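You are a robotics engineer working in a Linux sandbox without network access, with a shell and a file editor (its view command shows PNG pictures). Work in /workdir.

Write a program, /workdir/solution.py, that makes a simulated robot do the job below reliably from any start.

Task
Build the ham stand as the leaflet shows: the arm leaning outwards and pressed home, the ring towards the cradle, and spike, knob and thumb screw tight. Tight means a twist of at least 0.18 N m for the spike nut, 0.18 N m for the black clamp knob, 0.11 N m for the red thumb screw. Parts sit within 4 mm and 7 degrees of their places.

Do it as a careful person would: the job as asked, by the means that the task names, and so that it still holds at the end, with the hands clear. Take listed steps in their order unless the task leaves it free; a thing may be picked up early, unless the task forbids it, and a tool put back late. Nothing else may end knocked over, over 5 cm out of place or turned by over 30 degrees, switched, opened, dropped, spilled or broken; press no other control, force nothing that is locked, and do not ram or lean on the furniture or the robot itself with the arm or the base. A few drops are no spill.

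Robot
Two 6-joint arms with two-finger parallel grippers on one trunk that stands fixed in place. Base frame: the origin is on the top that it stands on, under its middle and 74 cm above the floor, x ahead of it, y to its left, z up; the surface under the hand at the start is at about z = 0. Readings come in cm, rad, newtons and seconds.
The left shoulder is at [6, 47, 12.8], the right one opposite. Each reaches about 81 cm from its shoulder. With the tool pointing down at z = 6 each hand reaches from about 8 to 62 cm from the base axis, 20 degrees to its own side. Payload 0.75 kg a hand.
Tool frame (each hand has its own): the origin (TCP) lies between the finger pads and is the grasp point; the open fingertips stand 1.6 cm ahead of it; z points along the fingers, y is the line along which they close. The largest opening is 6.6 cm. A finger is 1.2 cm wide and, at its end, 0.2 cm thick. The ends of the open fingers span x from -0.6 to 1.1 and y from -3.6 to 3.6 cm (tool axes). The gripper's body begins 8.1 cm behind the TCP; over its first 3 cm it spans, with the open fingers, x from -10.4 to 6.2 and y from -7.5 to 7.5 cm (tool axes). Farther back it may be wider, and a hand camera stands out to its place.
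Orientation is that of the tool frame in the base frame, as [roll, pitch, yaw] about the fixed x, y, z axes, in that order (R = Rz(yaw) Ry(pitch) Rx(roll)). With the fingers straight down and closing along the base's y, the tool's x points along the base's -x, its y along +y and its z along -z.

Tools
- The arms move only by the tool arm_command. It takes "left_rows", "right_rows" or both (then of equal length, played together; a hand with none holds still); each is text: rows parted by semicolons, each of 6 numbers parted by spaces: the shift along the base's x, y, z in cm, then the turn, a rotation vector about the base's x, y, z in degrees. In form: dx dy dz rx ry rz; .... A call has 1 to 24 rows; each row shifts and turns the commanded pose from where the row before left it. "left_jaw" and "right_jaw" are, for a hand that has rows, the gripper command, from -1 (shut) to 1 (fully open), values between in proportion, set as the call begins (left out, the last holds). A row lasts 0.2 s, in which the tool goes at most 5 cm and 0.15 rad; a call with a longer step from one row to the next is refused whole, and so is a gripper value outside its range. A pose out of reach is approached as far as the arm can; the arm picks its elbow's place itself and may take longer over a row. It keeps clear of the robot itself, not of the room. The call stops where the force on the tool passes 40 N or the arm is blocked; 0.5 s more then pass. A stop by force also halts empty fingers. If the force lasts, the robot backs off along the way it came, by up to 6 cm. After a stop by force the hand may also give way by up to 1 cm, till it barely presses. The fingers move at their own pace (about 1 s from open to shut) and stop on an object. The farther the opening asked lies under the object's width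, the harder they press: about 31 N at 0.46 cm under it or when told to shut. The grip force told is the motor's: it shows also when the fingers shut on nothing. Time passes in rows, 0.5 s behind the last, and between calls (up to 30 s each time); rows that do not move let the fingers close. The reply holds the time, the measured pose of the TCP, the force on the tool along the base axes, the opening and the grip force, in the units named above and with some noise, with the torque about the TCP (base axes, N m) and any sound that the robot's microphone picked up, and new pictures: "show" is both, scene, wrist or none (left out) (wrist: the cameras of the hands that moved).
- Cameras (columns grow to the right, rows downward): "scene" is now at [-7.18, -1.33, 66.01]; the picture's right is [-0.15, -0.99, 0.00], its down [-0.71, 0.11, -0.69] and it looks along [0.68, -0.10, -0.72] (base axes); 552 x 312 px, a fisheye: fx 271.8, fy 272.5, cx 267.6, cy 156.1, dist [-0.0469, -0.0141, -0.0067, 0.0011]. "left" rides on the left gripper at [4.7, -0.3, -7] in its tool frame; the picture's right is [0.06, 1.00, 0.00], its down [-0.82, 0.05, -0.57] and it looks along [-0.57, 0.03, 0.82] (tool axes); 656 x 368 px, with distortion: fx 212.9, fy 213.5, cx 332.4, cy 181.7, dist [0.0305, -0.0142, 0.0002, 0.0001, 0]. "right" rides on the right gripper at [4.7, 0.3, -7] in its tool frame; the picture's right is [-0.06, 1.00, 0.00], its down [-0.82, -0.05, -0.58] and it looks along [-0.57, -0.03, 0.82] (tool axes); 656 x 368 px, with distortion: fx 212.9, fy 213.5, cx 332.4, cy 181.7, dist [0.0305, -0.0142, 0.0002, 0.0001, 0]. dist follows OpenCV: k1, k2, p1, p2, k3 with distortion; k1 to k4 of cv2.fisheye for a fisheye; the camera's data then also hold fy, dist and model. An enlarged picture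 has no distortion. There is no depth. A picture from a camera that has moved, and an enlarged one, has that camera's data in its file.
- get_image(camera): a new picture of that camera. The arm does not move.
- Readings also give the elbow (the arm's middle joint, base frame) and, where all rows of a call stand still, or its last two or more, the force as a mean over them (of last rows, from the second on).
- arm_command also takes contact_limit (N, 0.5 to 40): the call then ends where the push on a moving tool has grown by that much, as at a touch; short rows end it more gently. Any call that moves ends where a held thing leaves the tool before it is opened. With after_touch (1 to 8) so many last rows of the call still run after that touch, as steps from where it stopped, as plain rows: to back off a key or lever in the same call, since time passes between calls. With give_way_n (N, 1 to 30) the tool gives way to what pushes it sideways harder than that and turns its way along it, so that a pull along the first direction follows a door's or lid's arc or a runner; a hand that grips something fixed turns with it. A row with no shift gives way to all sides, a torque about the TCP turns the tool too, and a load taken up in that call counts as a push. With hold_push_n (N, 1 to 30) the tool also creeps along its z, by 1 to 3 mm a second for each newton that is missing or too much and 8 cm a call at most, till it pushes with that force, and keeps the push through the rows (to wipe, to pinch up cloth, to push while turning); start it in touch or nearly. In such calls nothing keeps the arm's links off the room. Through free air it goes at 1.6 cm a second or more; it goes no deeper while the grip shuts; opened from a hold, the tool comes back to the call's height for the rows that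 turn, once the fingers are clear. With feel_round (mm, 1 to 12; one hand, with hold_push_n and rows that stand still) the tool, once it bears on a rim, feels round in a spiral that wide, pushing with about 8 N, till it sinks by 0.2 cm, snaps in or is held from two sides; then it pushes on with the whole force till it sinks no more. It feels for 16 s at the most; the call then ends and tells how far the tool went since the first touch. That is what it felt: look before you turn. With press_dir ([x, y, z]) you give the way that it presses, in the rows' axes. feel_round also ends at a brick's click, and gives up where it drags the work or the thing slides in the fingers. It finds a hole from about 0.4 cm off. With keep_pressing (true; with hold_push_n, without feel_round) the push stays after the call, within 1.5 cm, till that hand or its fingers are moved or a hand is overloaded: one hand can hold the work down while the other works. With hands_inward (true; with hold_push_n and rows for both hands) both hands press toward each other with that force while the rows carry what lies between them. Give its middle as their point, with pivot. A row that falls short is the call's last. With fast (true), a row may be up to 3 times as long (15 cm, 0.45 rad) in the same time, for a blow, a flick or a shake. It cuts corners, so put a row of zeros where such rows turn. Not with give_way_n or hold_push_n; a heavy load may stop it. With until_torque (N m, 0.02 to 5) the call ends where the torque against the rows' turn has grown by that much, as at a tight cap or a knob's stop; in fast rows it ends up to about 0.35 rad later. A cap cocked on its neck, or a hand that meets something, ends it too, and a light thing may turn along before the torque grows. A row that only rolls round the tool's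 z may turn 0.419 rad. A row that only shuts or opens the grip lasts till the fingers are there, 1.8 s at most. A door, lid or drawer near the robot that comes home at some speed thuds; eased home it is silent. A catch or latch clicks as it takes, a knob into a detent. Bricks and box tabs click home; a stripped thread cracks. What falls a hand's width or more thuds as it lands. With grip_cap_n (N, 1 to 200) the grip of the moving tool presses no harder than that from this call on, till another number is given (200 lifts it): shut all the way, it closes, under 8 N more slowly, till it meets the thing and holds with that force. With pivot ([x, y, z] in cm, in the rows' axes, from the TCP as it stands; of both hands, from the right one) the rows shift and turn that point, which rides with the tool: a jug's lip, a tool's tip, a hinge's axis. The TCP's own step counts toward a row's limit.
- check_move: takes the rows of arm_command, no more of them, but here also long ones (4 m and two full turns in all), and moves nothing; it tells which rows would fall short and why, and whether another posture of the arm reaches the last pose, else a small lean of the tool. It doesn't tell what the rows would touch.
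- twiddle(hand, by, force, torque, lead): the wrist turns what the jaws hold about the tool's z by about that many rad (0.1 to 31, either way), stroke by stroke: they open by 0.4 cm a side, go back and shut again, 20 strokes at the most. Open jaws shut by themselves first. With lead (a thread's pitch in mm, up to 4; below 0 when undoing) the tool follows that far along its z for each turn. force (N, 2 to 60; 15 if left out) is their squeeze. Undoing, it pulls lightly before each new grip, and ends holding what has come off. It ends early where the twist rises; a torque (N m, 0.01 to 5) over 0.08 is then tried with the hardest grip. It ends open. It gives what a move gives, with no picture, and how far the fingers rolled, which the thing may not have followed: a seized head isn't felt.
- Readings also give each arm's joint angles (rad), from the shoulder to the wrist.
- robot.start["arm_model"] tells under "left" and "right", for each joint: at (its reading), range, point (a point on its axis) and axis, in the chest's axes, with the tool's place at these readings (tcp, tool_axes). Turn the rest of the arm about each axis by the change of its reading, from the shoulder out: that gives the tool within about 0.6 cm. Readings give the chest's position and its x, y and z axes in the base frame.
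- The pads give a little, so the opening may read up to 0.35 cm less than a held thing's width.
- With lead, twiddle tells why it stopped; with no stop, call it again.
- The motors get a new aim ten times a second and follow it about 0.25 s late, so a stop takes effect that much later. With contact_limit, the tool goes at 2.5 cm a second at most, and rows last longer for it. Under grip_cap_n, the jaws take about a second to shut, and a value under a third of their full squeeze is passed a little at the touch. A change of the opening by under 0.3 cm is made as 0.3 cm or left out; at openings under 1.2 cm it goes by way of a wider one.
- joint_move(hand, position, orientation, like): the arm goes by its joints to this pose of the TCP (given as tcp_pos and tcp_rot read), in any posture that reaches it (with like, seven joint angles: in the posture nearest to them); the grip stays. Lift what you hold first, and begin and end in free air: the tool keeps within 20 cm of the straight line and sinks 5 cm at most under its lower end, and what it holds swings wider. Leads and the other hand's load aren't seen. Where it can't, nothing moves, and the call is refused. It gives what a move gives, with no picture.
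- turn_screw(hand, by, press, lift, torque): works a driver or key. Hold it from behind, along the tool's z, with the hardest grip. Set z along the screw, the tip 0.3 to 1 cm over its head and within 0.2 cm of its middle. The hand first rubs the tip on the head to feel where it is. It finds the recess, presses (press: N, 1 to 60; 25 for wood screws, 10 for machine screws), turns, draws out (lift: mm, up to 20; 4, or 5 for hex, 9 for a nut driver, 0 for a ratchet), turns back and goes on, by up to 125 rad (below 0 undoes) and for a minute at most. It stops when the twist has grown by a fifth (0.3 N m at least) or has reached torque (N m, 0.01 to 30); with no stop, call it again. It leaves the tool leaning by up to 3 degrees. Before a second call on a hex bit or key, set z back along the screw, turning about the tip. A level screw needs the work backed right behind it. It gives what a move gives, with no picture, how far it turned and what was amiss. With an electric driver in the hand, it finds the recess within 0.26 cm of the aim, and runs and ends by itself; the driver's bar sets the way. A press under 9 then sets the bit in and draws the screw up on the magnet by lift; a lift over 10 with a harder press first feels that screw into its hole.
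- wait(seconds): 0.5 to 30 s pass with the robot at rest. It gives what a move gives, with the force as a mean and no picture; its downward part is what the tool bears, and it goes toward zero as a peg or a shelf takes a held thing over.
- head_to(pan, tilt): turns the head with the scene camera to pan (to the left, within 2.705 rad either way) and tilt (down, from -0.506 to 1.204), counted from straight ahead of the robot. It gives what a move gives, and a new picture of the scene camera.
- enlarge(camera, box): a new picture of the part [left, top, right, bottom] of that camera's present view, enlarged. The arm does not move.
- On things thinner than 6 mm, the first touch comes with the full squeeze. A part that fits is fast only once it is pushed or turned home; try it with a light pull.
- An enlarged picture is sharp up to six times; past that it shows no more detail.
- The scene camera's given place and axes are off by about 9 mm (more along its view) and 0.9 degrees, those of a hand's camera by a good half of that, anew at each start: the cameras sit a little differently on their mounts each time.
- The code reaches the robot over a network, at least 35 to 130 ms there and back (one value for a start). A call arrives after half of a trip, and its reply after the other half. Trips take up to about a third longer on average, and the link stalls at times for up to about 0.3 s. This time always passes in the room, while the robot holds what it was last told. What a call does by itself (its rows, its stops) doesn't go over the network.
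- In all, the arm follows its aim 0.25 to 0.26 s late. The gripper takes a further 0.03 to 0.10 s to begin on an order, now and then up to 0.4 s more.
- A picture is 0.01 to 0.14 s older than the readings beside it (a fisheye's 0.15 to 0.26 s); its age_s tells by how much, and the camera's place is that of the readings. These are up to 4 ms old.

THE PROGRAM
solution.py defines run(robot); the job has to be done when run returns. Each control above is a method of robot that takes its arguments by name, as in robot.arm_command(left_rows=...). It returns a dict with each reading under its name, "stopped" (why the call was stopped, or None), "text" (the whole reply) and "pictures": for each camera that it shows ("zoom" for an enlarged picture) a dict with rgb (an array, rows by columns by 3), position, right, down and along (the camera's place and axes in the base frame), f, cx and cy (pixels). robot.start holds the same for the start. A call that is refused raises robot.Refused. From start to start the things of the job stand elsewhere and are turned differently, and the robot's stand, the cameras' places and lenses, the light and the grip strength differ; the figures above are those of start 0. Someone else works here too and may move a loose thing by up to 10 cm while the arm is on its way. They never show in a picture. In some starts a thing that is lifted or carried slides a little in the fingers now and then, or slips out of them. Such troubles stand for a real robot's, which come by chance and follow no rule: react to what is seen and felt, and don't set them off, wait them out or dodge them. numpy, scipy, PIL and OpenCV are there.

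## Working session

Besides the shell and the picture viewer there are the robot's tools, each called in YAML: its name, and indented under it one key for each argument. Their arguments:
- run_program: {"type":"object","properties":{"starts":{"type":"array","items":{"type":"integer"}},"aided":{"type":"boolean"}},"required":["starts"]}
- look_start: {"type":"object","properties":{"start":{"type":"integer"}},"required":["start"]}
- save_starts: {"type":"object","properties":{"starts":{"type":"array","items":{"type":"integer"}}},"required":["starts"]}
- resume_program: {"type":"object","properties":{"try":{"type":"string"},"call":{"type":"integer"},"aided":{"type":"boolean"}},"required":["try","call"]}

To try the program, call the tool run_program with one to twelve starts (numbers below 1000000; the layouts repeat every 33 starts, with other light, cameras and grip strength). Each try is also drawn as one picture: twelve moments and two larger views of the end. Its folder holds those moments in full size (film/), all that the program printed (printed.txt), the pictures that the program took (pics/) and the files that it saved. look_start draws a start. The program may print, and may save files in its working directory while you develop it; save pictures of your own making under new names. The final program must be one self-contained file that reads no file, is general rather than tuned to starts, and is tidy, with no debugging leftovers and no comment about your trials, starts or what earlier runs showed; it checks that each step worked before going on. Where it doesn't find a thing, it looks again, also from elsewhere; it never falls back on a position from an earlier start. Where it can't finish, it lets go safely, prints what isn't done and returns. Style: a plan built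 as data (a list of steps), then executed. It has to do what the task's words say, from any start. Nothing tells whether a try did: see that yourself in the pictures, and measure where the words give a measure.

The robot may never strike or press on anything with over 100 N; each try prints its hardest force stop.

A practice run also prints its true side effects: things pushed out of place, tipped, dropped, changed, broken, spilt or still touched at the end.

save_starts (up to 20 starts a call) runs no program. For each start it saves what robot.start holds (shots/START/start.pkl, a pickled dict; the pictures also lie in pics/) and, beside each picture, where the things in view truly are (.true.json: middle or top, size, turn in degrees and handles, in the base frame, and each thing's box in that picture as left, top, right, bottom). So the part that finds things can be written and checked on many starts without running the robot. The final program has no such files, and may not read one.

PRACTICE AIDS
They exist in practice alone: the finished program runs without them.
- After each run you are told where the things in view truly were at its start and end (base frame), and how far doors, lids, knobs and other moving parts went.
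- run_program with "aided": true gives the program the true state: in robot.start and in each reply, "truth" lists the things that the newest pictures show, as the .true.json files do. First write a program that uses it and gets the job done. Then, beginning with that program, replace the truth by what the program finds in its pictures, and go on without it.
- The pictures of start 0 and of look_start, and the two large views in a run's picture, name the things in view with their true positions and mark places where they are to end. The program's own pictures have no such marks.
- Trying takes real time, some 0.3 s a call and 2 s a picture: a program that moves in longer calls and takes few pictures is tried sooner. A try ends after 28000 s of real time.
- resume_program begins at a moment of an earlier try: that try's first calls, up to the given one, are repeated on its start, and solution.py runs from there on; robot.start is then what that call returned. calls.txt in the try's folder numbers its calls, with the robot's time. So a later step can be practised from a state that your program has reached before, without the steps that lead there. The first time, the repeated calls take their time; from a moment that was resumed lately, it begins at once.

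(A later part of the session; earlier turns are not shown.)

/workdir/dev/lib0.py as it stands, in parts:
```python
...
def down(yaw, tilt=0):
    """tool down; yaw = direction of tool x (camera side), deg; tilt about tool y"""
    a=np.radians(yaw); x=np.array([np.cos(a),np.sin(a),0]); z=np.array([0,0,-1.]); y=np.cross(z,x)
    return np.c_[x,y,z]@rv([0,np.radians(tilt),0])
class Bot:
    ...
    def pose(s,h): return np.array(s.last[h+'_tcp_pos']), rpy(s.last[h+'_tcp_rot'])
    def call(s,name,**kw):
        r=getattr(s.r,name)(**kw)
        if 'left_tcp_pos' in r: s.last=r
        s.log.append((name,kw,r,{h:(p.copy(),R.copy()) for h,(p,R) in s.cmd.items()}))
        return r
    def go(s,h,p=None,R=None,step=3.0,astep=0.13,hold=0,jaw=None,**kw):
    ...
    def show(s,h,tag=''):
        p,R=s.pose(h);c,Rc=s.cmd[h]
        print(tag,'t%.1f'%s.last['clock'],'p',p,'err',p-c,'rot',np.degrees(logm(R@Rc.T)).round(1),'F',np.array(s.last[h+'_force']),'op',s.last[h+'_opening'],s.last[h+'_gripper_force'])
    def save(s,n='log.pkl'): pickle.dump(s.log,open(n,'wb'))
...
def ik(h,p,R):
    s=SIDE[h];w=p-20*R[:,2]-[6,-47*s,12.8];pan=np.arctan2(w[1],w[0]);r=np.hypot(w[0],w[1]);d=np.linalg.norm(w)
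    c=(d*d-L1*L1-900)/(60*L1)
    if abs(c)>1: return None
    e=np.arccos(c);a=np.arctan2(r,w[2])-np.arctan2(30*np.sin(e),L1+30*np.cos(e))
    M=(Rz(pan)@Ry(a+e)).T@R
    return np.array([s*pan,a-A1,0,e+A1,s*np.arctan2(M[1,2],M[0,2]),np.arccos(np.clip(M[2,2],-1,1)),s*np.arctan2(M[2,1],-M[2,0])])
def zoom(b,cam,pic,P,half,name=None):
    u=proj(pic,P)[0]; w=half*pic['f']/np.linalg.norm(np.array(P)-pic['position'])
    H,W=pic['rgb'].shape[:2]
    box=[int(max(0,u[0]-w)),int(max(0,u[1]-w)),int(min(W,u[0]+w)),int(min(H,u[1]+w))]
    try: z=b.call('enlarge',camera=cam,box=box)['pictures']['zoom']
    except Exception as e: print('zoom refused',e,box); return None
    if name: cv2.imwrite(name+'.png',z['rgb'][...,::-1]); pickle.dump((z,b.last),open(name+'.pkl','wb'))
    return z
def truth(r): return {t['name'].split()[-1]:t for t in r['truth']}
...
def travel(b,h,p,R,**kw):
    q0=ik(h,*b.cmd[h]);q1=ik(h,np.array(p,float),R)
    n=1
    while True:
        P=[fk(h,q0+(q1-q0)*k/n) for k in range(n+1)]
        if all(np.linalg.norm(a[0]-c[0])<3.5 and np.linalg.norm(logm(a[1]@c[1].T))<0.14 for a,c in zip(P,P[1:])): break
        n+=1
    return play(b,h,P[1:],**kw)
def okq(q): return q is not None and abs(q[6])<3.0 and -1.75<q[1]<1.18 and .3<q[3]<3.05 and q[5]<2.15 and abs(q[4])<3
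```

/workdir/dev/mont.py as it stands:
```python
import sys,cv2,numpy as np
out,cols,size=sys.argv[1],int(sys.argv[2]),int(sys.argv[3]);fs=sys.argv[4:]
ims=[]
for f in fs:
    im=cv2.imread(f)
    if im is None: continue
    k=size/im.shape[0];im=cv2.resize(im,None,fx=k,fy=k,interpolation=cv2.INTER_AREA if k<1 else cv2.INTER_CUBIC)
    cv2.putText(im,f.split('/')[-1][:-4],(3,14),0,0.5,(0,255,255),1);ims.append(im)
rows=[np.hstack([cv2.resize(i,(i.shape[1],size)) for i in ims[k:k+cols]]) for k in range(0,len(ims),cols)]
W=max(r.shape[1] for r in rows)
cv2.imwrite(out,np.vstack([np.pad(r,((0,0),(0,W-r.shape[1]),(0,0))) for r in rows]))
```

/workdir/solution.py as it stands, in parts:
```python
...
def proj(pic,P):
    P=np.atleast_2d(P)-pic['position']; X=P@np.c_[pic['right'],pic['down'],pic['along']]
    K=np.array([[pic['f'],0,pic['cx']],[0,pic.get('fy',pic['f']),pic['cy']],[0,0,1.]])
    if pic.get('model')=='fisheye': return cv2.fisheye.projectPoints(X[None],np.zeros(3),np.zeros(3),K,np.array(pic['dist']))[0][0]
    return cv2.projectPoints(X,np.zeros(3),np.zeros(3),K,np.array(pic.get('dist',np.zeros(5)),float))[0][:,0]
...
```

View /workdir/tmp/b.png

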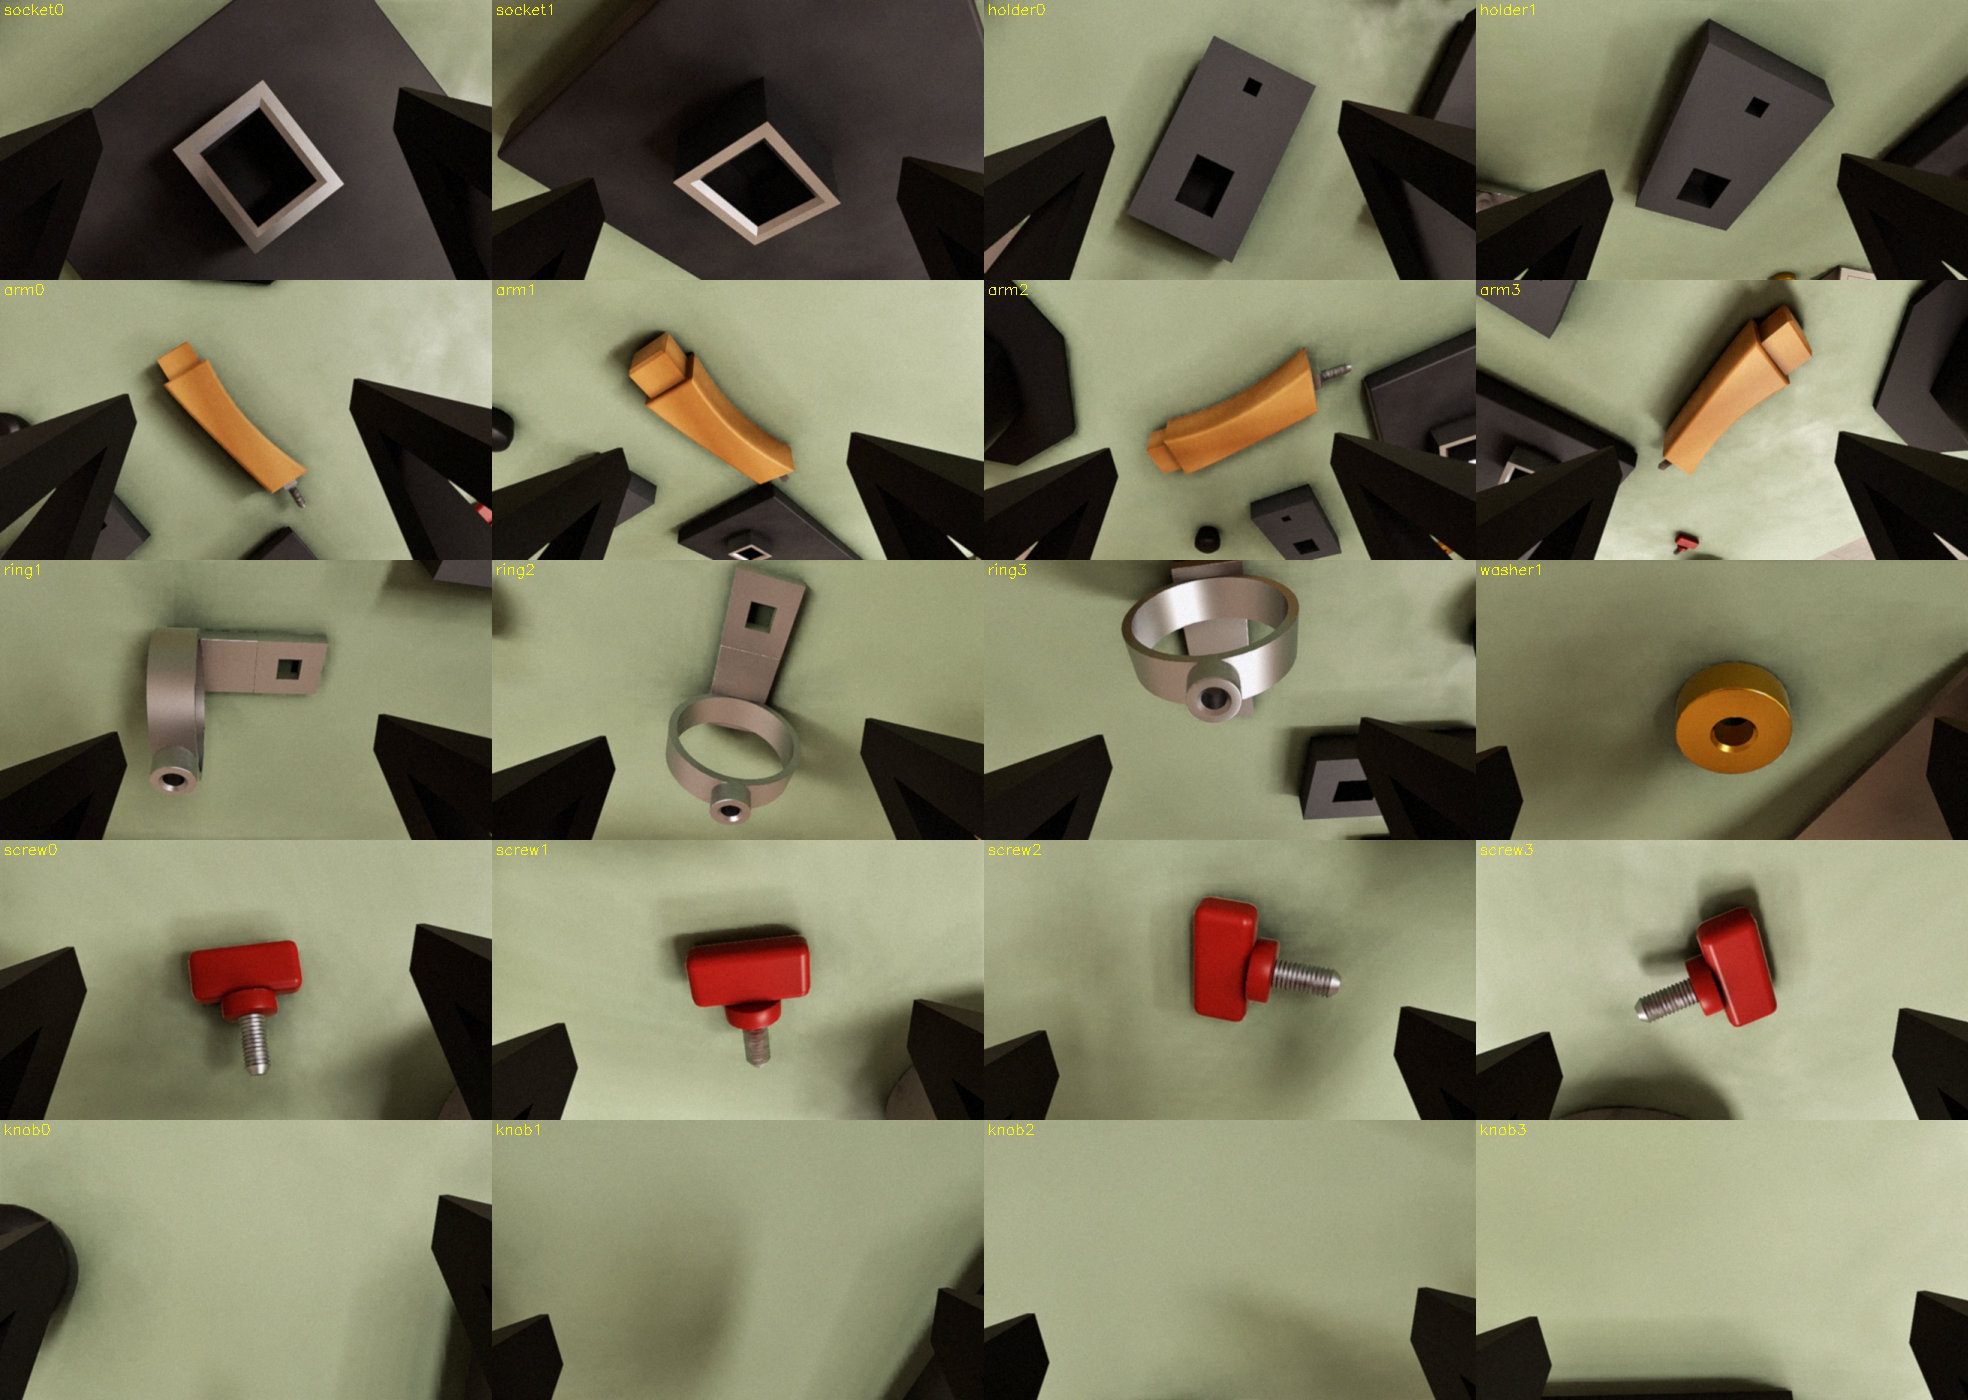

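```bash
cd /workdir
cat > dev/e4.py <<'E'
def run(robot):
    b=Bot(robot); T=truth(robot.start); h='right'
    def tr(n):
        t=truth(b.call('get_image',camera='scene')).get(n); print('   ',n,t and (t['centre'],t['yaw'],t['tilt']))
    b.call('head_to',pan=0,tilt=1.0)
    # tilt tests
    for tilt in (0,-35,-50,-60,-70,35,50,60,70):
        R=down(45+(180 if tilt<0 else 0),tilt) 
        if tilt>0: R=down(45+10,tilt)
        if tilt==0: R=down(225)
        p=np.array([20,0,14.])
        p=np.array([20,-8,14.]) if tilt==0 else p
        pan=73
        R=down(pan+(180 if tilt<=0 else 10),tilt)
        q=ik(h,p,R);print(tilt,R[:,2],q)
        if not okq(q): continue
        travel(b,h,p,R); b.go(h,[p[0],p[1],9])
        b.go(h,[p[0],p[1],-0.5],step=0.5,contact_limit=15); b.show(h,'tilt %d'%tilt)
        b.cmd[h]=b.pose(h); b.go(h,b.cmd[h][0]+[0,0,10]); b.show(h)
    travel(b,h,[31,-14,15],down(180))
    b.go(h,[31,-14,4.2]);b.go(h,jaw=-1,hold=5); b.show(h,'grip'); tr('base')
    for k in range(8):
        b.go(h,b.cmd[h][0]+[-.5,0,0]); b.show(h,'drag'); 
    tr('base')
    for k in range(3):
        b.go(h,b.cmd[h][0]+[0,-2,0],step=.5); b.show(h,'drag y'); tr('base')
    for k in range(6):
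        b.go(h,b.cmd[h][0]+[0,0,.5]); b.show(h,'lift')
    tr('base')
    b.go(h,b.cmd[h][0]+[0,0,-3],step=.5)
    b.go(h,jaw=1,hold=5);b.go(h,b.cmd[h][0]+[0,0,10]);tr('base')
    b.save()
E
cat dev/lib0.py dev/e4.py > solution.py
```

```text
(no output)
```

run_program:
  starts: [0]
  aided: true

```text
start 0: the program ran to its end; ended at 90 s after 59 calls; force stops 0; side effects: none; picture: runs/007_start0/film.png
truly, at the start (base frame, cm): slate stand base middle [31.0, 0.0, 3.3], turned -90.0 degrees; steel drip dish middle [35.4, 31.3, 1.0], turned -131.0 degrees; black spacer middle [29.0, 43.5, 1.0], turned 88.0 degrees; steel ham cradle middle [5.4, 19.6, 2.1], turned -51.0 degrees; hoof ring middle [51.5, -40.6, 4.3], turned 94.0 degrees; thick brass washer middle [53.7, -15.0, 0.5], turned 120.0 degrees; spike nut middle [42.1, 44.1, 1.3], turned 69.0 degrees; wooden stand arm middle [21.5, -28.4, 1.7], turned 171.0 degrees; black clamp knob middle [36.4, -41.1, 1.4], turned 52.0 degrees; red thumb screw middle [10.0, -6.7, 0.9], turned 0.0 degrees; small parts holder middle [39.5, -30.0, 1.2], turned 180.0 degrees; leaflet middle [56.7, 10.4, 13.3], turned -86.0 degrees
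truly, at the end (base frame, cm): slate stand base middle [27.0, -7.3, 3.3], turned -93.0 degrees; steel drip dish middle [35.4, 31.3, 1.0], turned -131.0 degrees; black spacer middle [29.0, 43.5, 1.0], turned 88.0 degrees; steel ham cradle middle [5.4, 19.6, 2.1], turned -51.0 degrees; hoof ring middle [51.5, -40.6, 4.3], turned 94.0 degrees; thick brass washer middle [53.7, -15.0, 0.5], turned 120.0 degrees; spike nut middle [42.1, 44.1, 1.3], turned 69.0 degrees; wooden stand arm middle [21.8, -34.5, 1.7], turned -176.0 degrees; black clamp knob middle [36.4, -41.1, 1.4], turned 52.0 degrees; red thumb screw middle [10.0, -6.7, 0.9], turned 0.0 degrees; small parts holder middle [39.5, -30.1, 1.2], turned -179.0 degrees; leaflet middle [56.7, 10.4, 13.3], turned -86.0 degrees
.9 p [19.9  -0.08 15.64] err [-0.13 -0.11 -0.76] rot [-0.9  0.4  0.2] F [-0.4 -0.6 -6.2] op 6.6 0.0
grip t63.6 p [ 30.62 -13.06   4.9 ] err [-0.38  0.94  0.7 ] rot [ 0.7  0.8 -0.4] F [-1.2  5.3  0.3] op 4.26 31.3
    base ([31.0, -0.1, 3.3], -90.0, 0)
drag t64.5 p [ 30.62 -13.05   4.9 ] err [0.12 0.95 0.7 ] rot [ 0.7  0.8 -0.4] F [ 9.7 14.1  0.6] op 4.26 30.5
drag t65.2 p [ 30.59 -13.05   4.9 ] err [0.59 0.95 0.7 ] rot [ 0.9  0.6 -0.8] F [15.6 21.   0.9] op 4.23 31.1
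drag t66.0 p [ 30.55 -13.05   4.91] err [1.05 0.95 0.71] rot [ 1.3  0.4 -1.8] F [19.3 25.6 -0.2] op 4.21 30.0
drag t66.8 p [ 30.16 -13.31   4.9 ] err [1.16 0.69 0.7 ] rot [ 1.1  0.4 -2.9] F [19.6 24.7  1.1] op 4.21 29.4
drag t67.5 p [ 29.79 -13.49   4.87] err [1.29 0.51 0.67] rot [ 1.1  0.3 -3.4] F [19.3 23.4 -2.2] op 4.21 29.3
drag t68.3 p [ 29.47 -13.67   4.86] err [1.47 0.33 0.66] rot [ 1.   0.2 -3.8] F [19.9 22.4 -0.2] op 4.21 29.4
drag t69.0 p [ 29.2  -13.75   4.85] err [1.7  0.25 0.65] rot [ 1.   0.1 -4. ] F [19.4 20.5 -1. ] op 4.21 29.6
drag t69.8 p [ 28.9  -13.88   4.84] err [1.9  0.12 0.64] rot [ 0.9  0.1 -4.2] F [20.2 21.5  0.2] op 4.21 30.1
    base ([30.0, -1.0, 3.3], -92.0, 0)
drag y t71.3 p [ 27.44 -15.01   4.58] err [0.44 0.99 0.38] rot [ 1.   0.8 -4.2] F [14.6 23.8 -1.3] op 4.26 30.2
    base ([29.1, -2.1, 3.3], -93.0, 0)
drag y t72.7 p [ 26.58 -16.57   4.58] err [-0.42  1.43  0.38] rot [ 0.9  1.3 -3.5] F [ 8.  24.3 -1.2] op 4.28 30.9
    base ([28.2, -3.7, 3.3], -93.0, 0)
drag y t74.2 p [ 26.25 -18.2    4.56] err [-0.75  1.8   0.36] rot [ 1.2  1.4 -2.1] F [ 8.1 25.1 -3.5] op 4.3 30.8
    base ([27.7, -5.3, 3.3], -93.0, 0)
lift t75.0 p [ 26.22 -18.74   4.62] err [-0.78  1.26 -0.08] rot [ 0.4  1.9 -2. ] F [ 6.2 21.3 -7.8] op 4.3 30.9
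lift t75.8 p [ 26.28 -19.2    4.65] err [-0.72  0.8  -0.55] rot [-0.3  2.4 -2. ] F [  6.   18.9 -12.7] op 4.28 30.9
lift t76.5 p [ 26.28 -19.61   4.71] err [-0.72  0.39 -0.99] rot [-1.2  2.8 -2.1] F [  8.5  17.3 -18.6] op 4.28 30.8
lift t77.3 p [ 26.24 -19.9    4.91] err [-0.76  0.1  -1.29] rot [-1.8  3.  -2.2] F [  6.2  13.3 -23.1] op 4.28 30.6
STOP stopped in row 1 (right hand): the held thing left the tool; the commanded pose is now the measured one
lift t79.0 p [ 26.58 -20.26   6.55] err [-0.42 -0.26 -0.15] rot [-1.6  2.1  0.8] F [-2.6 -1.7 -0.6] op 0.0 22.7
lift t79.8 p [ 26.44 -20.42   6.66] err [-0.56 -0.42 -0.54] rot [-2.1  2.6  0.8] F [-1.1 -2.  -4.8] op 0.0 23.2
    base ([27.4, -7.1, 3.3], -92.0, 0)
    base ([27.0, -7.3, 3.3], -93.0, 0)
```

```bash
cd /workdir; head -36 runs/007_start0/printed.txt | cut -c1-170
```

```text
0 [ 0.  0. -1.] [ 1.23  0.22  0.    1.59  0.    1.34 -0.05]
STOP stopped in row 14 (right hand): the force on the tool changed by as much as was asked; the commanded pose now lies on the row's line, as far along as the tool got
tilt 0 t8.2 p [19.93 -8.16  3.95] err [-0.07 -0.16  4.45] rot [ 0.8  0.6 -0.4] F [-1.2 -3.4 -0.3] op 6.6 0.0
 t9.5 p [19.87 -8.21 12.94] err [-0.06 -0.05 -1.01] rot [-1.6  0.7  0.6] F [ 0.8  1.8 -5.8] op 6.6 0.0
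-35 [ 0.17  0.55 -0.82] [ 1.28  0.13  0.    1.83 -0.01  0.57  0.02]
STOP stopped in row 14 (right hand): the force on the tool changed by as much as was asked; the commanded pose now lies on the row's line, as far along as the tool got
tilt -35 t15.4 p [20.25  0.28  4.3 ] err [0.25 0.28 4.8 ] rot [ 0.5 -1.1  0.6] F [-0.2 -1.6 -2.4] op 6.6 0.0
 t16.8 p [20.25  0.18 13.28] err [ 0.   -0.1  -1.02] rot [-1.3  0.7 -0.5] F [-0.4  1.1 -5.9] op 6.6 0.2
-50 [ 0.22  0.73 -0.64] [ 1.28  0.07  0.    2.04 -0.05  0.16  0.06]
STOP stopped in row 16 (right hand): the force on the tool changed by as much as was asked; the commanded pose now lies on the row's line, as far along as the tool got
tilt -50 t22.8 p [20.07  0.99  4.23] err [0.07 0.99 4.73] rot [ 2.7 -2.3  1.9] F [-1.3 -0.7 -2. ] op 6.6 0.0
 t24.3 p [19.9   0.81 13.22] err [-0.17 -0.18 -1.01] rot [-1.2  0.8 -0.4] F [-0.9  1.8 -7.1] op 6.6 0.1
-60 [ 0.25  0.83 -0.5 ] [ 1.29  0.07  0.    2.16 -3.07  0.13  3.08]
-70 [ 0.27  0.9  -0.34] [ 1.29  0.1   0.    2.25 -3.12  0.44  3.12]
35 [ 0.07  0.57 -0.82] [1.23 0.14 0.   1.82 0.22 0.6  2.78]
STOP stopped in row 16 (right hand): the force on the tool changed by as much as was asked; the commanded pose now lies on the row's line, as far along as the tool got
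tilt 35 t34.4 p [20.32  0.51  3.91] err [0.32 0.51 4.41] rot [ 0.  -0.   0.3] F [-0.2  0.9 -2.3] op 6.6 0.1
 t35.8 p [20.3   0.47 12.96] err [-0.02 -0.04 -0.95] rot [-1.4  0.8 -0.7] F [ 1.5  1.  -6.2] op 6.6 0.0
50 [ 0.09  0.76 -0.64] [1.21 0.08 0.   2.03 0.82 0.25 2.18]
STOP stopped in row 19 (right hand): the force on the tool changed by as much as was asked; the commanded pose now lies on the row's line, as far along as the tool got
tilt 50 t42.3 p [19.99  0.86  2.62] err [-0.01  0.86  3.12] rot [ 2.7 -2.   1.8] F [-0.5  0.9 -2.2] op 6.6 0.1
 t43.7 p [19.98  0.68 11.56] err [-0.01 -0.18 -1.06] rot [-1.   1.4 -0.9] F [-0.1  1.4 -4.3] op 6.6 0.0
60 [ 0.11  0.86 -0.5 ] [1.19 0.08 0.   2.15 2.04 0.25 0.96]
STOP stopped in row 14 (right hand): the force on the tool changed by as much as was asked; the commanded pose now lies on the row's line, as far along as the tool got
tilt 60 t48.9 p [20.21  0.09  4.14] err [0.21 0.09 4.64] rot [ 0.6  0.4 -0.7] F [ 0.8  2.9 -0.9] op 6.6 0.1
 t50.2 p [20.04 -0.04 13.11] err [-0.17 -0.13 -1.03] rot [-1.4  0.7 -0.2] F [ 1.2  0.9 -6.1] op 6.6 0.0
70 [ 0.11  0.93 -0.34] [1.18 0.11 0.   2.24 2.57 0.49 0.42]
STOP stopped in row 8 (right hand): the force on the tool changed by as much as was asked; the commanded pose now lies on the row's line, as far along as the tool got
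tilt 70 t54.5 p [20.03  0.03  6.4 ] err [0.03 0.03 6.9 ] rot [-0.6  0.3 -0.3] F [ 0.   2.9 -3.9] op 6.6 0.1
 t55.9 p [19.9  -0.08 15.64] err [-0.13 -0.11 -0.76] rot [-0.9  0.4  0.2] F [-0.4 -0.6 -6.2] op 6.6 0.0
grip t63.6 p [ 30.62 -13.06   4.9 ] err [-0.38  0.94  0.7 ] rot [ 0.7  0.8 -0.4] F [-1.2  5.3  0.3] op 4.26 31.3
    base ([31.0, -0.1, 3.3], -90.0, 0)
drag t64.5 p [ 30.62 -13.05   4.9 ] err [0.12 0.95 0.7 ] rot [ 0.7  0.8 -0.4] F [ 9.7 14.1  0.6] op 4.26 30.5
drag t65.2 p [ 30.59 -13.05   4.9 ] err [0.59 0.95 0.7 ] rot [ 0.9  0.6 -0.8] F [15.6 21.   0.9] op 4.23 31.1
drag t66.0 p [ 30.55 -13.05   4.91] err [1.05 0.95 0.71] rot [ 1.3  0.4 -1.8] F [19.3 25.6 -0.2] op 4.21 30.0
drag t66.8 p [ 30.16 -13.31   4.9 ] err [1.16 0.69 0.7 ] rot [ 1.1  0.4 -2.9] F [19.6 24.7  1.1] op 4.21 29.4
```

```bash
cd /workdir; mkdir -p src
cat > src/10_geometry.py <<'E'
import numpy as np
import cv2
from scipy.spatial.transform import Rotation

# ---------------------------------------------------------------- geometry
# Lengths are in cm and angles in rad. A pose is a 4 x 4 matrix.

X, Y, Z = np.eye(3)
DEG = np.pi / 180


def unit(v):
    return v / np.maximum(np.linalg.norm(v, axis=-1, keepdims=True), 1e-12)


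def wrap(angle, period=2 * np.pi):
    return (angle + period / 2) % period - period / 2


def rot(vector):
    return cv2.Rodrigues(np.array(vector, float))[0]


def rotvec(matrix):
    return Rotation.from_matrix(matrix[:3, :3]).as_rotvec()


def pose(position=(0, 0, 0), rotation=None):
    result = np.eye(4)
    result[:3, 3] = position
    if rotation is not None:
        result[:3, :3] = rotation
    return result


def shift(x=0.0, y=0.0, z=0.0):
    return pose((x, y, z))


def turn(vector):
    return pose(rotation=rot(vector))


def inv(p):
    return pose(-p[:3, :3].T @ p[:3, 3], p[:3, :3].T)


def apply(p, points):
    return np.asarray(points, float) @ p[:3, :3].T + p[:3, 3]


def nudge(p, twist):
    """The pose shifted by twist[:3] and turned about its own origin by twist[3:]."""
    return pose(p[:3, 3] + twist[:3], rot(twist[3:]) @ p[:3, :3])


def gap(a, b):
    """The twist that takes pose b to pose a."""
    return np.r_[a[:3, 3] - b[:3, 3], rotvec(a[:3, :3] @ b[:3, :3].T)]


def heading(v):
    return np.arctan2(v[1], v[0])


def angle_between(a, b):
    return np.arccos(np.clip(unit(a) @ unit(b), -1, 1))


def swing(a, b):
    """The shortest rotation that takes direction a to direction b."""
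    return rot(unit(np.cross(a, b)) * angle_between(a, b))

E
cat > src/20_mesh.py <<'E'

# ---------------------------------------------------------------- shapes

class Shape:
    """Triangles, and the edges between them with the normals of both faces."""

    def __init__(self, triangles, edges, normals):
        self.triangles, self.edges, self.normals = triangles, edges, normals
        self.sharp = np.sum(normals[:, 0] * normals[:, 1], axis=1) < np.cos(35 * DEG)
        self.points = edges[:, 0]
        self.centre = (self.points.min(0) + self.points.max(0)) / 2
        self.radius = np.linalg.norm(self.points - self.centre, axis=1).max()

    def moved(self, p):
        return Shape(apply(p, self.triangles), apply(p, self.edges), self.normals @ p[:3, :3].T)

    def __add__(self, other):
        return Shape(np.r_[self.triangles, other.triangles], np.r_[self.edges, other.edges],
                     np.r_[self.normals, other.normals])

    def hides(self, eye, points, margin=0.06):
        """For each point, whether this shape lies between it and the eye."""
        rays, length = unit(points - eye), np.linalg.norm(points - eye, axis=1)
        near = np.linalg.norm(np.cross(self.centre - eye, rays), axis=1) < self.radius
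        a, b, c = (self.triangles - eye).transpose(1, 0, 2)
        normal = np.cross(b - a, c - a)
        depth = np.sum(normal * a, axis=1)
        front = depth < -1e-9
        a, b, c, normal, depth = a[front], b[front], c[front], normal[front], depth[front]
        hit = rays[near] @ normal.T * (length[near, None] - margin) < depth
        for u, v in ((a, b), (b, c), (c, a)):
            hit &= rays[near] @ unit(np.cross(u, v)).T < 1e-6
        near[near] = hit.any(axis=1)
        return near


def loft(rings, closed=False):
    """A solid through rings of corners that run anticlockwise, from its bottom up its outside."""
    rings = np.array(rings, float)
    if not closed:
        ends = rings[[0, -1]].mean(axis=1, keepdims=True) + 0 * rings[[0, -1]]
        rings = np.r_[ends[:1], rings, ends[1:]]
    a, d = (rings, np.roll(rings, -1, 0)) if closed else (rings[:-1], rings[1:])
    b, c = np.roll(a, -1, 1), np.roll(d, -1, 1)
    normal = unit(np.cross(c - a, d - b))
    edges = np.r_[np.stack([a, b], 2), np.stack([a, d], 2)].reshape(-1, 2, 3)
    normals = np.r_[np.stack([normal, np.roll(normal, 1, 0)], 2),
                    np.stack([normal, np.roll(normal, 1, 1)], 2)].reshape(-1, 2, 3)
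    keep = np.linalg.norm(edges[:, 0] - edges[:, 1], axis=1) > 1e-6
    keep &= np.sum(normals[:, 0] * normals[:, 1], axis=1) < 1 - 1e-6
    triangles = np.r_[np.stack([a, b, c], 2), np.stack([a, c, d], 2)].reshape(-1, 3, 3)
    area = np.linalg.norm(np.cross(triangles[:, 1] - triangles[:, 0], triangles[:, 2] - triangles[:, 0]), axis=1)
    return Shape(triangles[area > 1e-9], edges[keep], normals[keep])


def circle(radius, z, sides=36):
    angles = np.arange(sides) * 2 * np.pi / sides
    return np.c_[radius * np.cos(angles), radius * np.sin(angles), np.full(sides, z)]


def oblong(length, width, z, x=0.0):
    return [(x + i * length / 2, j * width / 2, z) for i, j in ((1, 1), (-1, 1), (-1, -1), (1, -1))]


def lathe(profile, sides=36, closed=False):
    return loft([circle(radius, z, sides) for radius, z in profile], closed)


def block(length, width, bottom, top, x=0.0):
    return loft([oblong(length, width, bottom, x), oblong(length, width, top, x)])

E
cat > src/30_view.py <<'E'

# ---------------------------------------------------------------- pictures

class View:
    """A picture with its lens. `camera` is the camera's pose (x right, y down, z along)."""

    def __init__(self, picture, camera=None):
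        self.rgb = picture['rgb']
        self.height, self.width = self.rgb.shape[:2]
        self.focal = np.array([picture['f'], picture.get('fy', picture['f'])])
        self.middle = np.array([picture['cx'], picture['cy']])
        self.fisheye = picture.get('model') == 'fisheye'
        self.dist = np.array(picture.get('dist', np.zeros(5)), float)
        axes = np.c_[picture['right'], picture['down'], picture['along']]
        self.told = pose(picture['position'], Rotation.from_matrix(axes).as_matrix())
        self.camera = self.told if camera is None else camera
        self.smooth = cv2.GaussianBlur(self.rgb.astype(np.float32), (0, 0), 0.8)

    @property
    def eye(self):
        return self.camera[:3, 3]

    def project(self, points):
        local = apply(inv(self.camera), points)
        flat = local[..., :2] / np.maximum(local[..., 2:], 0.05)
        r2 = np.sum(flat ** 2, axis=-1, keepdims=True)
        k = self.dist
        if self.fisheye:
            r = np.sqrt(r2) + 1e-12
            t = np.arctan(r)
            flat = flat / r * t * (1 + k[0] * t ** 2 + k[1] * t ** 4 + k[2] * t ** 6 + k[3] * t ** 8)
        elif k.any():
            r2 = np.minimum(r2, 3.6)
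            tangential = np.array([k[3], k[2]])
            flat = flat * (1 + k[0] * r2 + k[1] * r2 ** 2 + k[4] * r2 ** 3
                           + 2 * (flat @ tangential)[..., None]) + r2 * tangential
        return flat * self.focal + self.middle

    def inside(self, pixels, margin=0):
        return np.all((pixels >= margin) & (pixels <= np.array([self.width, self.height]) - 1 - margin), axis=-1)

    def sample(self, pixels, image=None):
        image = self.smooth if image is None else image
        return cv2.remap(image, pixels.astype(np.float32), None, cv2.INTER_LINEAR, borderMode=cv2.BORDER_REPLICATE)

    def outline(self, shape, place, blockers=(), count=350):
        """Points along the shape's visible edges, in its own frame, and the edges' directions."""
        eye = apply(inv(place), self.eye)
        facing = np.sum(shape.normals * unit(eye - shape.edges.mean(axis=1))[:, None], axis=2)
        rim = facing[:, 0] * facing[:, 1] < 0
        edges = shape.edges[rim | shape.sharp & (facing.max(axis=1) > 0)]
        ends = np.clip(self.project(apply(place, edges)), -self.width / 2, 1.5 * self.width)
        run = np.r_[0, np.cumsum(np.linalg.norm(ends[:, 1] - ends[:, 0], axis=1) + 1e-6)]
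        marks = np.arange(0.5, run[-1], max(2.0, run[-1] / count))
        index = np.searchsorted(run, marks) - 1
        share = ((marks - run[index]) / np.diff(run)[index])[:, None]
        points = edges[index, 0] * (1 - share) + edges[index, 1] * share
        along = unit(edges[index, 1] - edges[index, 0])
        world = apply(place, points)
        seen = self.inside(self.project(world), 3) & (apply(inv(self.camera), world)[:, 2] > 1)
        seen[seen] = ~shape.hides(eye, points[seen])
        for blocker in blockers:
            seen[seen] = ~blocker.hides(self.eye, world[seen])
        return points[seen], along[seen]

    def across(self, place, points, along):
        """The pixels of edge points and the normals of the edges there."""
        pixels = self.project(apply(place, points))
        tangent = unit(self.project(apply(place, points + 0.01 * along)) - pixels)
        return pixels, tangent[:, ::-1] * [-1, 1]

    def edges_near(self, pixels, normals, reach):
        """Along each normal: the offsets of the picture's edges, and how clear each is (0 to 1)."""
        steps = np.arange(-reach - 2, reach + 3)
        line = pixels[:, None] + steps[None, :, None] * normals[:, None]
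        aside = normals[:, None, ::-1] * [-1.5, 1.5]
        colour = (self.sample(line) + self.sample(line + aside) + self.sample(line - aside)) / 3
        slope = np.linalg.norm(colour[:, 2:] - colour[:, :-2], axis=2)
        before, here, after = slope[:, :-2], slope[:, 1:-1], slope[:, 2:]
        peak = (here > before) & (here >= after) & self.inside(line[:, 2:-2], 1)
        offsets = steps[2:-2] + np.where(peak, (after - before) / np.maximum(2 * (2 * here - before - after), 1e-6), 0)
        contrast = here / (colour[:, 2:-2].mean(axis=2) + 40)
        return offsets, peak * contrast ** 2 / (contrast ** 2 + 0.12 ** 2)


def spread(position, angle, frame=None):
    """The covariance of a twist, from its deviations along and about the axes of a frame."""
    axes = np.kron(np.eye(2), np.eye(3) if frame is None else frame[:3, :3])
    deviation = np.r_[np.broadcast_to(position, 3), np.broadcast_to(angle, 3)]
    return axes @ np.diag(deviation ** 2) @ axes.T


def fit(shape, prior, covariance, views, start=None, blockers=(), reach=8.0):
    """Pulls the shape's edges onto those in the views.

    Returns the pose, its covariance and the share of the outline that lies on an edge."""
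    place = prior if start is None else start
    stiffness = np.linalg.inv(covariance)
    normal_matrix, support = stiffness, 0.0
    for width in np.r_[np.geomspace(reach, 1.0, 7), 1.0, 0.8]:
        outlines = [view.outline(shape, place, blockers) for view in views]
        for _ in range(2):
            normal_matrix, pull = stiffness.copy(), stiffness @ gap(prior, place)
            backed = [np.zeros(1)]
            for view, (points, along) in zip(views, outlines):
                if len(points) < 5:
                    continue
                pixels, normals = view.across(place, points, along)
                offsets, clear = view.edges_near(pixels, normals, int(2.5 * width) + 1)
                weight = clear * np.exp(-0.5 * (offsets / width) ** 2)
                backed.append((clear * (np.abs(offsets) < 1.5)).max(axis=1))
                weight = weight / (weight.sum(axis=1, keepdims=True) + 0.2)
                world = apply(place, points)
                slope = np.stack([np.sum((view.project(world + 0.01 * axis) - pixels) * normals, axis=1) / 0.01
                                  for axis in (X, Y, Z)], axis=1)
                jacobian = np.c_[slope, np.cross(world - place[:3, 3], slope)]
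                trust = 0.25 / width ** 2
                normal_matrix += trust * (jacobian.T * weight.sum(axis=1)) @ jacobian
                pull += trust * jacobian.T @ (weight * offsets).sum(axis=1)
            place = nudge(place, np.linalg.solve(normal_matrix, pull))
            support = np.concatenate(backed).mean()
    return place, np.linalg.inv(normal_matrix), support

E
cat > dev/tools.py <<'E'
import glob,pickle,sys,json,time
for f in sorted(glob.glob('/workdir/src/*.py')): exec(compile(open(f).read(),f,'exec'))
np.set_printoptions(precision=3, suppress=True, linewidth=200)
def draw(view,items,k=1,gamma=0.7,crop=None,blockers=()):
    im=(255*(view.rgb[...,::-1]/255.)**gamma).astype('uint8');im=cv2.resize(im,None,fx=k,fy=k,interpolation=cv2.INTER_CUBIC)
    allp=[]
    for i,(s,p) in enumerate(items):
        pts,_=view.outline(s,p,blockers,count=500);u=(view.project(apply(p,pts))+.5)*k-.5;allp.append(u)
        for a in u: cv2.circle(im,(int(round(a[0]*16)),int(round(a[1]*16))),10,[(255,255,0),(255,0,255),(0,255,255),(0,255,0)][i%4],-1,cv2.LINE_AA,4)
    if crop is not None and len(np.vstack(allp)):
        u=np.vstack(allp);lo=np.maximum(u.min(0)-crop,0).astype(int);hi=(u.max(0)+crop).astype(int);im=im[lo[1]:hi[1],lo[0]:hi[0]]
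    return im
def sheet(name,ims,cols,h=None):
    if h: ims=[cv2.resize(i,(max(1,int(i.shape[1]*h/i.shape[0])),h),interpolation=cv2.INTER_AREA if h<i.shape[0] else cv2.INTER_CUBIC) for i in ims]
    rows=[]
    for k in range(0,len(ims),cols):
        H=max(i.shape[0] for i in ims[k:k+cols]);rows.append(np.hstack([np.pad(i,((0,H-i.shape[0]),(0,2),(0,0))) for i in ims[k:k+cols]]))
    W=max(r.shape[1] for r in rows);cv2.imwrite(name,np.vstack([np.pad(r,((0,2),(0,W-r.shape[1]),(0,0))) for r in rows]))
def label(im,t,y=14):
    cv2.putText(im,t,(3,y),0,0.45,(0,0,0),3);cv2.putText(im,t,(3,y),0,0.45,(0,255,255),1);return im
def close(n,run='006_start0'): return View(pickle.load(open(f'/workdir/runs/{run}/{n}.pkl','rb'))[0])
def ortho(view,plane,x0,x1,y0,y1,k=60,gamma=.6):
    """picture rectified onto the xy plane of a pose, with a cm grid"""
    xs=np.arange(x0,x1,1/k);ys=np.arange(y1,y0,-1/k);g=np.stack(np.meshgrid(xs,ys),-1);P=apply(plane,np.dstack([g,0*g[...,0]]))
    im=(255*(view.sample(view.project(P),view.rgb)[...,::-1]/255.)**gamma).astype('uint8').copy()
    for x in range(int(np.ceil(x0)),int(x1)+1):
        for y in range(int(np.ceil(y0)),int(y1)+1): cv2.drawMarker(im,(int(round((x-x0)*k)),int(round((y1-y)*k))),(255,255,0),0,7)
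        cv2.putText(im,str(x),(int((x-x0)*k)-4,12),0,.4,(0,255,255),1)
    for y in range(int(np.ceil(y0)),int(y1)+1): cv2.putText(im,str(y),(2,int((y1-y)*k)+4),0,.4,(0,255,255),1)
    return im
E
cat > dev/m1.py <<'E'
exec(open('/workdir/dev/tools.py').read())
import re
d='runs/005_start0/'
v=View(pickle.load(open(d+'g3.pkl','rb'))[0])
B=pose((31,0,0),rot(-90*DEG*Z))
for H in (1.6,1.8,2.0,2.2,2.4):
    p,c,s=fit(block(38,15,0,H),B,spread(1,2*DEG),[v],reach=10);print(H,s,gap(p,B))
p,c,s=fit(block(38,15,0,2),B,spread(1,2*DEG),[v],reach=10)
a=ortho(v,p@turn(90*DEG*X),-15,-9,0,8,50);b=ortho(v,p@shift(z=4),10,18,-4,4,50)
sheet('tmp/a.png',[draw(v,[(block(38,15,0,2),p)],2,crop=20),a,b],3)
E
python3 dev/m1.py
```

```text
1.6 0.9674073747250429 [ 1.817 -0.048  0.129  0.003 -0.019 -0.016]
1.8 0.9672933032370021 [ 1.884 -0.047 -0.123  0.003 -0.018 -0.016]
2.0 0.9632781776267918 [ 1.961 -0.051 -0.386  0.003 -0.018 -0.016]
2.2 0.9262955148420443 [ 1.987 -0.05  -0.537  0.004  0.006 -0.016]
2.4 0.9046514795037077 [ 2.059 -0.049 -0.793  0.004  0.008 -0.016]
```

View /workdir/tmp/a.png

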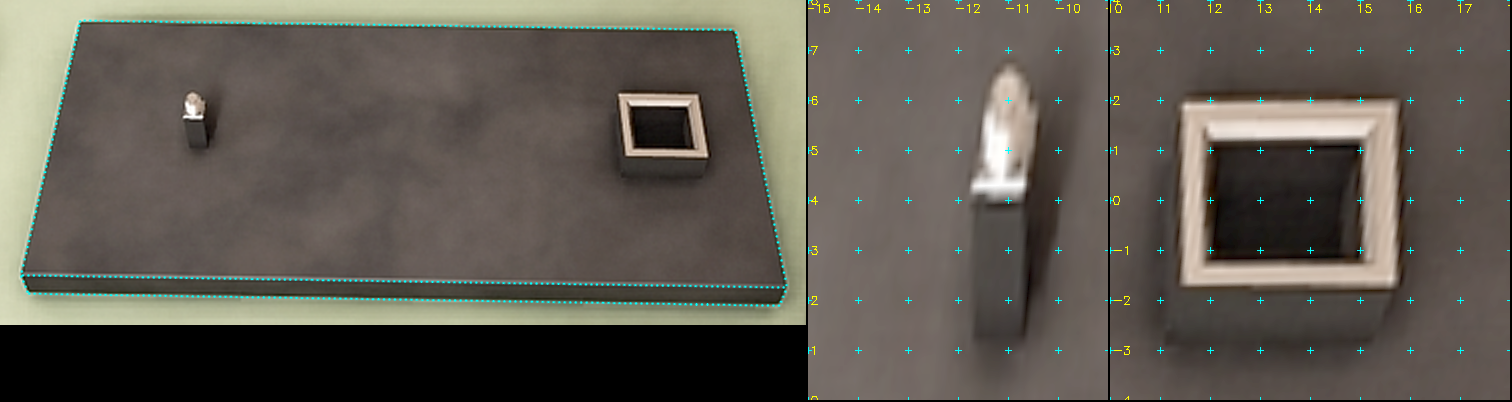

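```bash
cd /workdir; cat >> src/30_view.py <<'E'

def seek(shape, guesses, view, radius, blockers=(), keep=3):
    """Slides each guessed pose across the picture by up to radius; returns the best matches."""
    distance = np.linalg.norm(apply(guesses[0], shape.centre) - view.eye)
    scale = min(1.0, max(28 / shape.radius, 5.0) * distance / view.focal[0])
    small = cv2.GaussianBlur(cv2.resize(view.smooth, None, fx=scale, fy=scale, interpolation=cv2.INTER_AREA),
                             (0, 0), 0.6)
    dx, dy = (cv2.Sobel(small, cv2.CV_32F, *order) / 4 for order in ((1, 0), (0, 1)))
    slopes = np.array([np.linalg.norm(dx * np.cos(a) + dy * np.sin(a), axis=2) for a in np.arange(8) * np.pi / 8])
    contrast = np.maximum(slopes - 1.5 * np.roll(slopes, 4, 0), 0) / (small.mean(axis=2) + 40)
    maps = np.array([cv2.GaussianBlur(cv2.dilate(m, np.ones((3, 3))), (0, 0), 1.0)
                     for m in contrast ** 2 / (contrast ** 2 + 0.15 ** 2)])
    span = int(radius / distance * view.focal[0] * scale) + 1
    windows = np.lib.stride_tricks.sliding_window_view(
        np.pad(maps, ((0, 0), (span, span), (span, span)), constant_values=0.15), (2 * span + 1,) * 2, (1, 2))
    steps = np.arange(-span, span + 1)
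    far = np.hypot(*np.meshgrid(steps, steps)) / span
    found = []
    for guess in guesses:
        points, along = view.outline(shape, guess, blockers, count=260)
        if len(points) < 12:
            continue
        pixels, normals = view.across(guess, points, along)
        bins = np.round(np.arctan2(normals[:, 1], normals[:, 0]) * 8 / np.pi).astype(int) % 8
        columns, rows = np.clip(np.round((pixels + 0.5) * scale - 0.5), 0, np.array(small.shape[1::-1]) - 1).astype(int).T
        score = windows[bins, rows, columns].mean(axis=0) - 0.05 * far ** 2
        row, column = np.unravel_index(score.argmax(), score.shape)
        middle = points.mean(axis=0)
        ray = apply(inv(view.camera) @ guess, middle)
        moved = ray + np.r_[steps[[column, row]] / scale / view.focal * ray[2], 0]
        moved *= np.linalg.norm(ray) / np.linalg.norm(moved)
        found.append((score.max(), view.camera @ pose(rotation=swing(ray, moved)) @ inv(view.camera) @ guess))
    return [place for _, place in sorted(found, key=lambda item: -item[0])[:keep]]

E
cat > dev/e5.py <<'E'
def run(robot):
    b=Bot(robot); T=truth(robot.start)
    c=np.array(T['base']['centre'])
    T['stud']={'centre':c+[0,11,1.5],'size':[4,4,4],'foot_top_z':[0,6.5]}
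    T['socket']={'centre':c+[0,-13.5,0],'size':[5,5,5],'foot_top_z':[0,4]}
    r=b.call('head_to',pan=0,tilt=1.0);pic=r['pictures']['scene'];T.update(truth(r))
    for n in ['knob','ring','washer','arm','screw','cradle','nut','stud','socket']:
        t=T[n]
        P=np.array(t['centre']);h='left' if P[1]>0 else 'right'
        S=np.array([6,47*np.sign(P[1])]);pan=np.degrees(np.arctan2(*(P[:2]-S)[::-1]))
        size=max(t['size'])
        for k,(yaw,tilt) in enumerate([(180,34),(180,-30),(90,-30),(270,-30),(20,-20),(130,5)]):
            R=down(pan+yaw,tilt)
            d=max(12,size*1.1+5)
            for _ in range(20):
                ray=R@[-np.sin(np.radians(42)),0,np.cos(np.radians(42))]
                ray=R@[-np.sin(np.radians(25)),0,np.cos(np.radians(25))]
                p=P-ray*d-R@[4.7,0,-7]
                if p[2]>t['foot_top_z'][1]+3: break
                d+=1
            if p[0]>45 and -30<p[1]<25: continue
            if not okq(ik(h,p,R)) or not okq(ik(h,p*[1,1,0]+[0,0,max(15,p[2])],R)) or ik(h,p,R)[5]<.3: print('no',n,k); continue
            b.go(h,b.cmd[h][0]*[1,1,0]+[0,0,15])
            travel(b,h,p*[1,1,0]+[0,0,max(15,p[2])],R)
            r=b.go(h,p,hold=2,show='wrist')
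            t=truth(r).get(n,t)
            z=zoom(b,h,r['pictures'][h],P,size*0.5+1.6,f'{n}{k}')
            pickle.dump((z,b.last,t),open(f'{n}{k}.pkl','wb'))
        b.go(h,b.cmd[h][0]*[1,1,0]+[0,0,18])
        travel(b,h,[30,35*np.sign(P[1]),22],down(180))
    b.save()
E
cat dev/lib0.py dev/e5.py > solution.py
```

```text
(no output)
```

run_program:
  starts: [31]
  aided: true

```text
start 31: the program ran to its end; ended at 257 s after 157 calls; force stops 0; side effects: none; picture: runs/008_start31/film.png
truly, at the start (base frame, cm): slate stand base middle [36.0, 5.0, 3.3], turned -90.0 degrees; steel drip dish middle [48.0, 36.6, 1.0], turned 103.0 degrees; black spacer middle [21.6, 19.4, 1.0], turned 82.0 degrees; steel ham cradle middle [19.5, 34.0, 2.1], turned -71.0 degrees; hoof ring middle [22.1, -9.6, 4.3], turned 109.0 degrees; thick brass washer middle [48.1, -5.9, 0.5], turned 52.0 degrees; spike nut middle [49.0, 14.9, 1.3], turned 158.0 degrees; wooden stand arm middle [42.1, -33.4, 1.7], turned 52.0 degrees; black clamp knob middle [30.2, -30.6, 1.4], turned -99.0 degrees; red thumb screw middle [46.5, -18.8, 0.9], turned -32.0 degrees; small parts holder middle [44.5, -25.0, 1.2], turned 180.0 degrees; leaflet middle [63.0, 6.0, 13.3], turned -91.0 degrees
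truly, at the end (base frame, cm): slate stand base middle [36.0, 5.0, 3.3], turned -90.0 degrees; steel drip dish middle [48.0, 36.6, 1.0], turned 103.0 degrees; black spacer middle [21.6, 19.4, 1.0], turned 82.0 degrees; steel ham cradle middle [19.5, 34.0, 2.1], turned -71.0 degrees; hoof ring middle [22.1, -9.6, 4.3], turned 109.0 degrees; thick brass washer middle [48.1, -5.9, 0.5], turned 52.0 degrees; spike nut middle [49.0, 14.9, 1.3], turned 158.0 degrees; wooden stand arm middle [42.1, -33.4, 1.7], turned 52.0 degrees; black clamp knob middle [30.2, -30.6, 1.4], turned -99.0 degrees; red thumb screw middle [46.5, -18.8, 0.9], turned -32.0 degrees; small parts holder middle [44.5, -25.0, 1.2], turned 180.0 degrees
no ring 0
no arm 0
no stud 0
no socket 0
no socket 4
```

```bash
cd /workdir; d=$(ls -d runs/* | tail -1); ls $d/pics/*.png | wc -l; ls $d/*.png | xargs -n1 basename | tr '\n' ' '; python3 dev/mont.py tmp/b.png 4 250 $d/knob[012].png $d/ring?.png $d/arm?.png
```

```text
68
arm1.png arm2.png arm3.png arm5.png cradle0.png cradle1.png cradle2.png cradle3.png cradle4.png cradle5.png film.png knob0.png knob1.png knob2.png knob3.png knob4.png knob5.png ring1.png ring2.png ring3.png ring4.png ring5.png screw1.png screw2.png socket1.png socket2.png socket3.png socket5.png stud1.png stud2.png stud3.png stud4.png stud5.png 
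```

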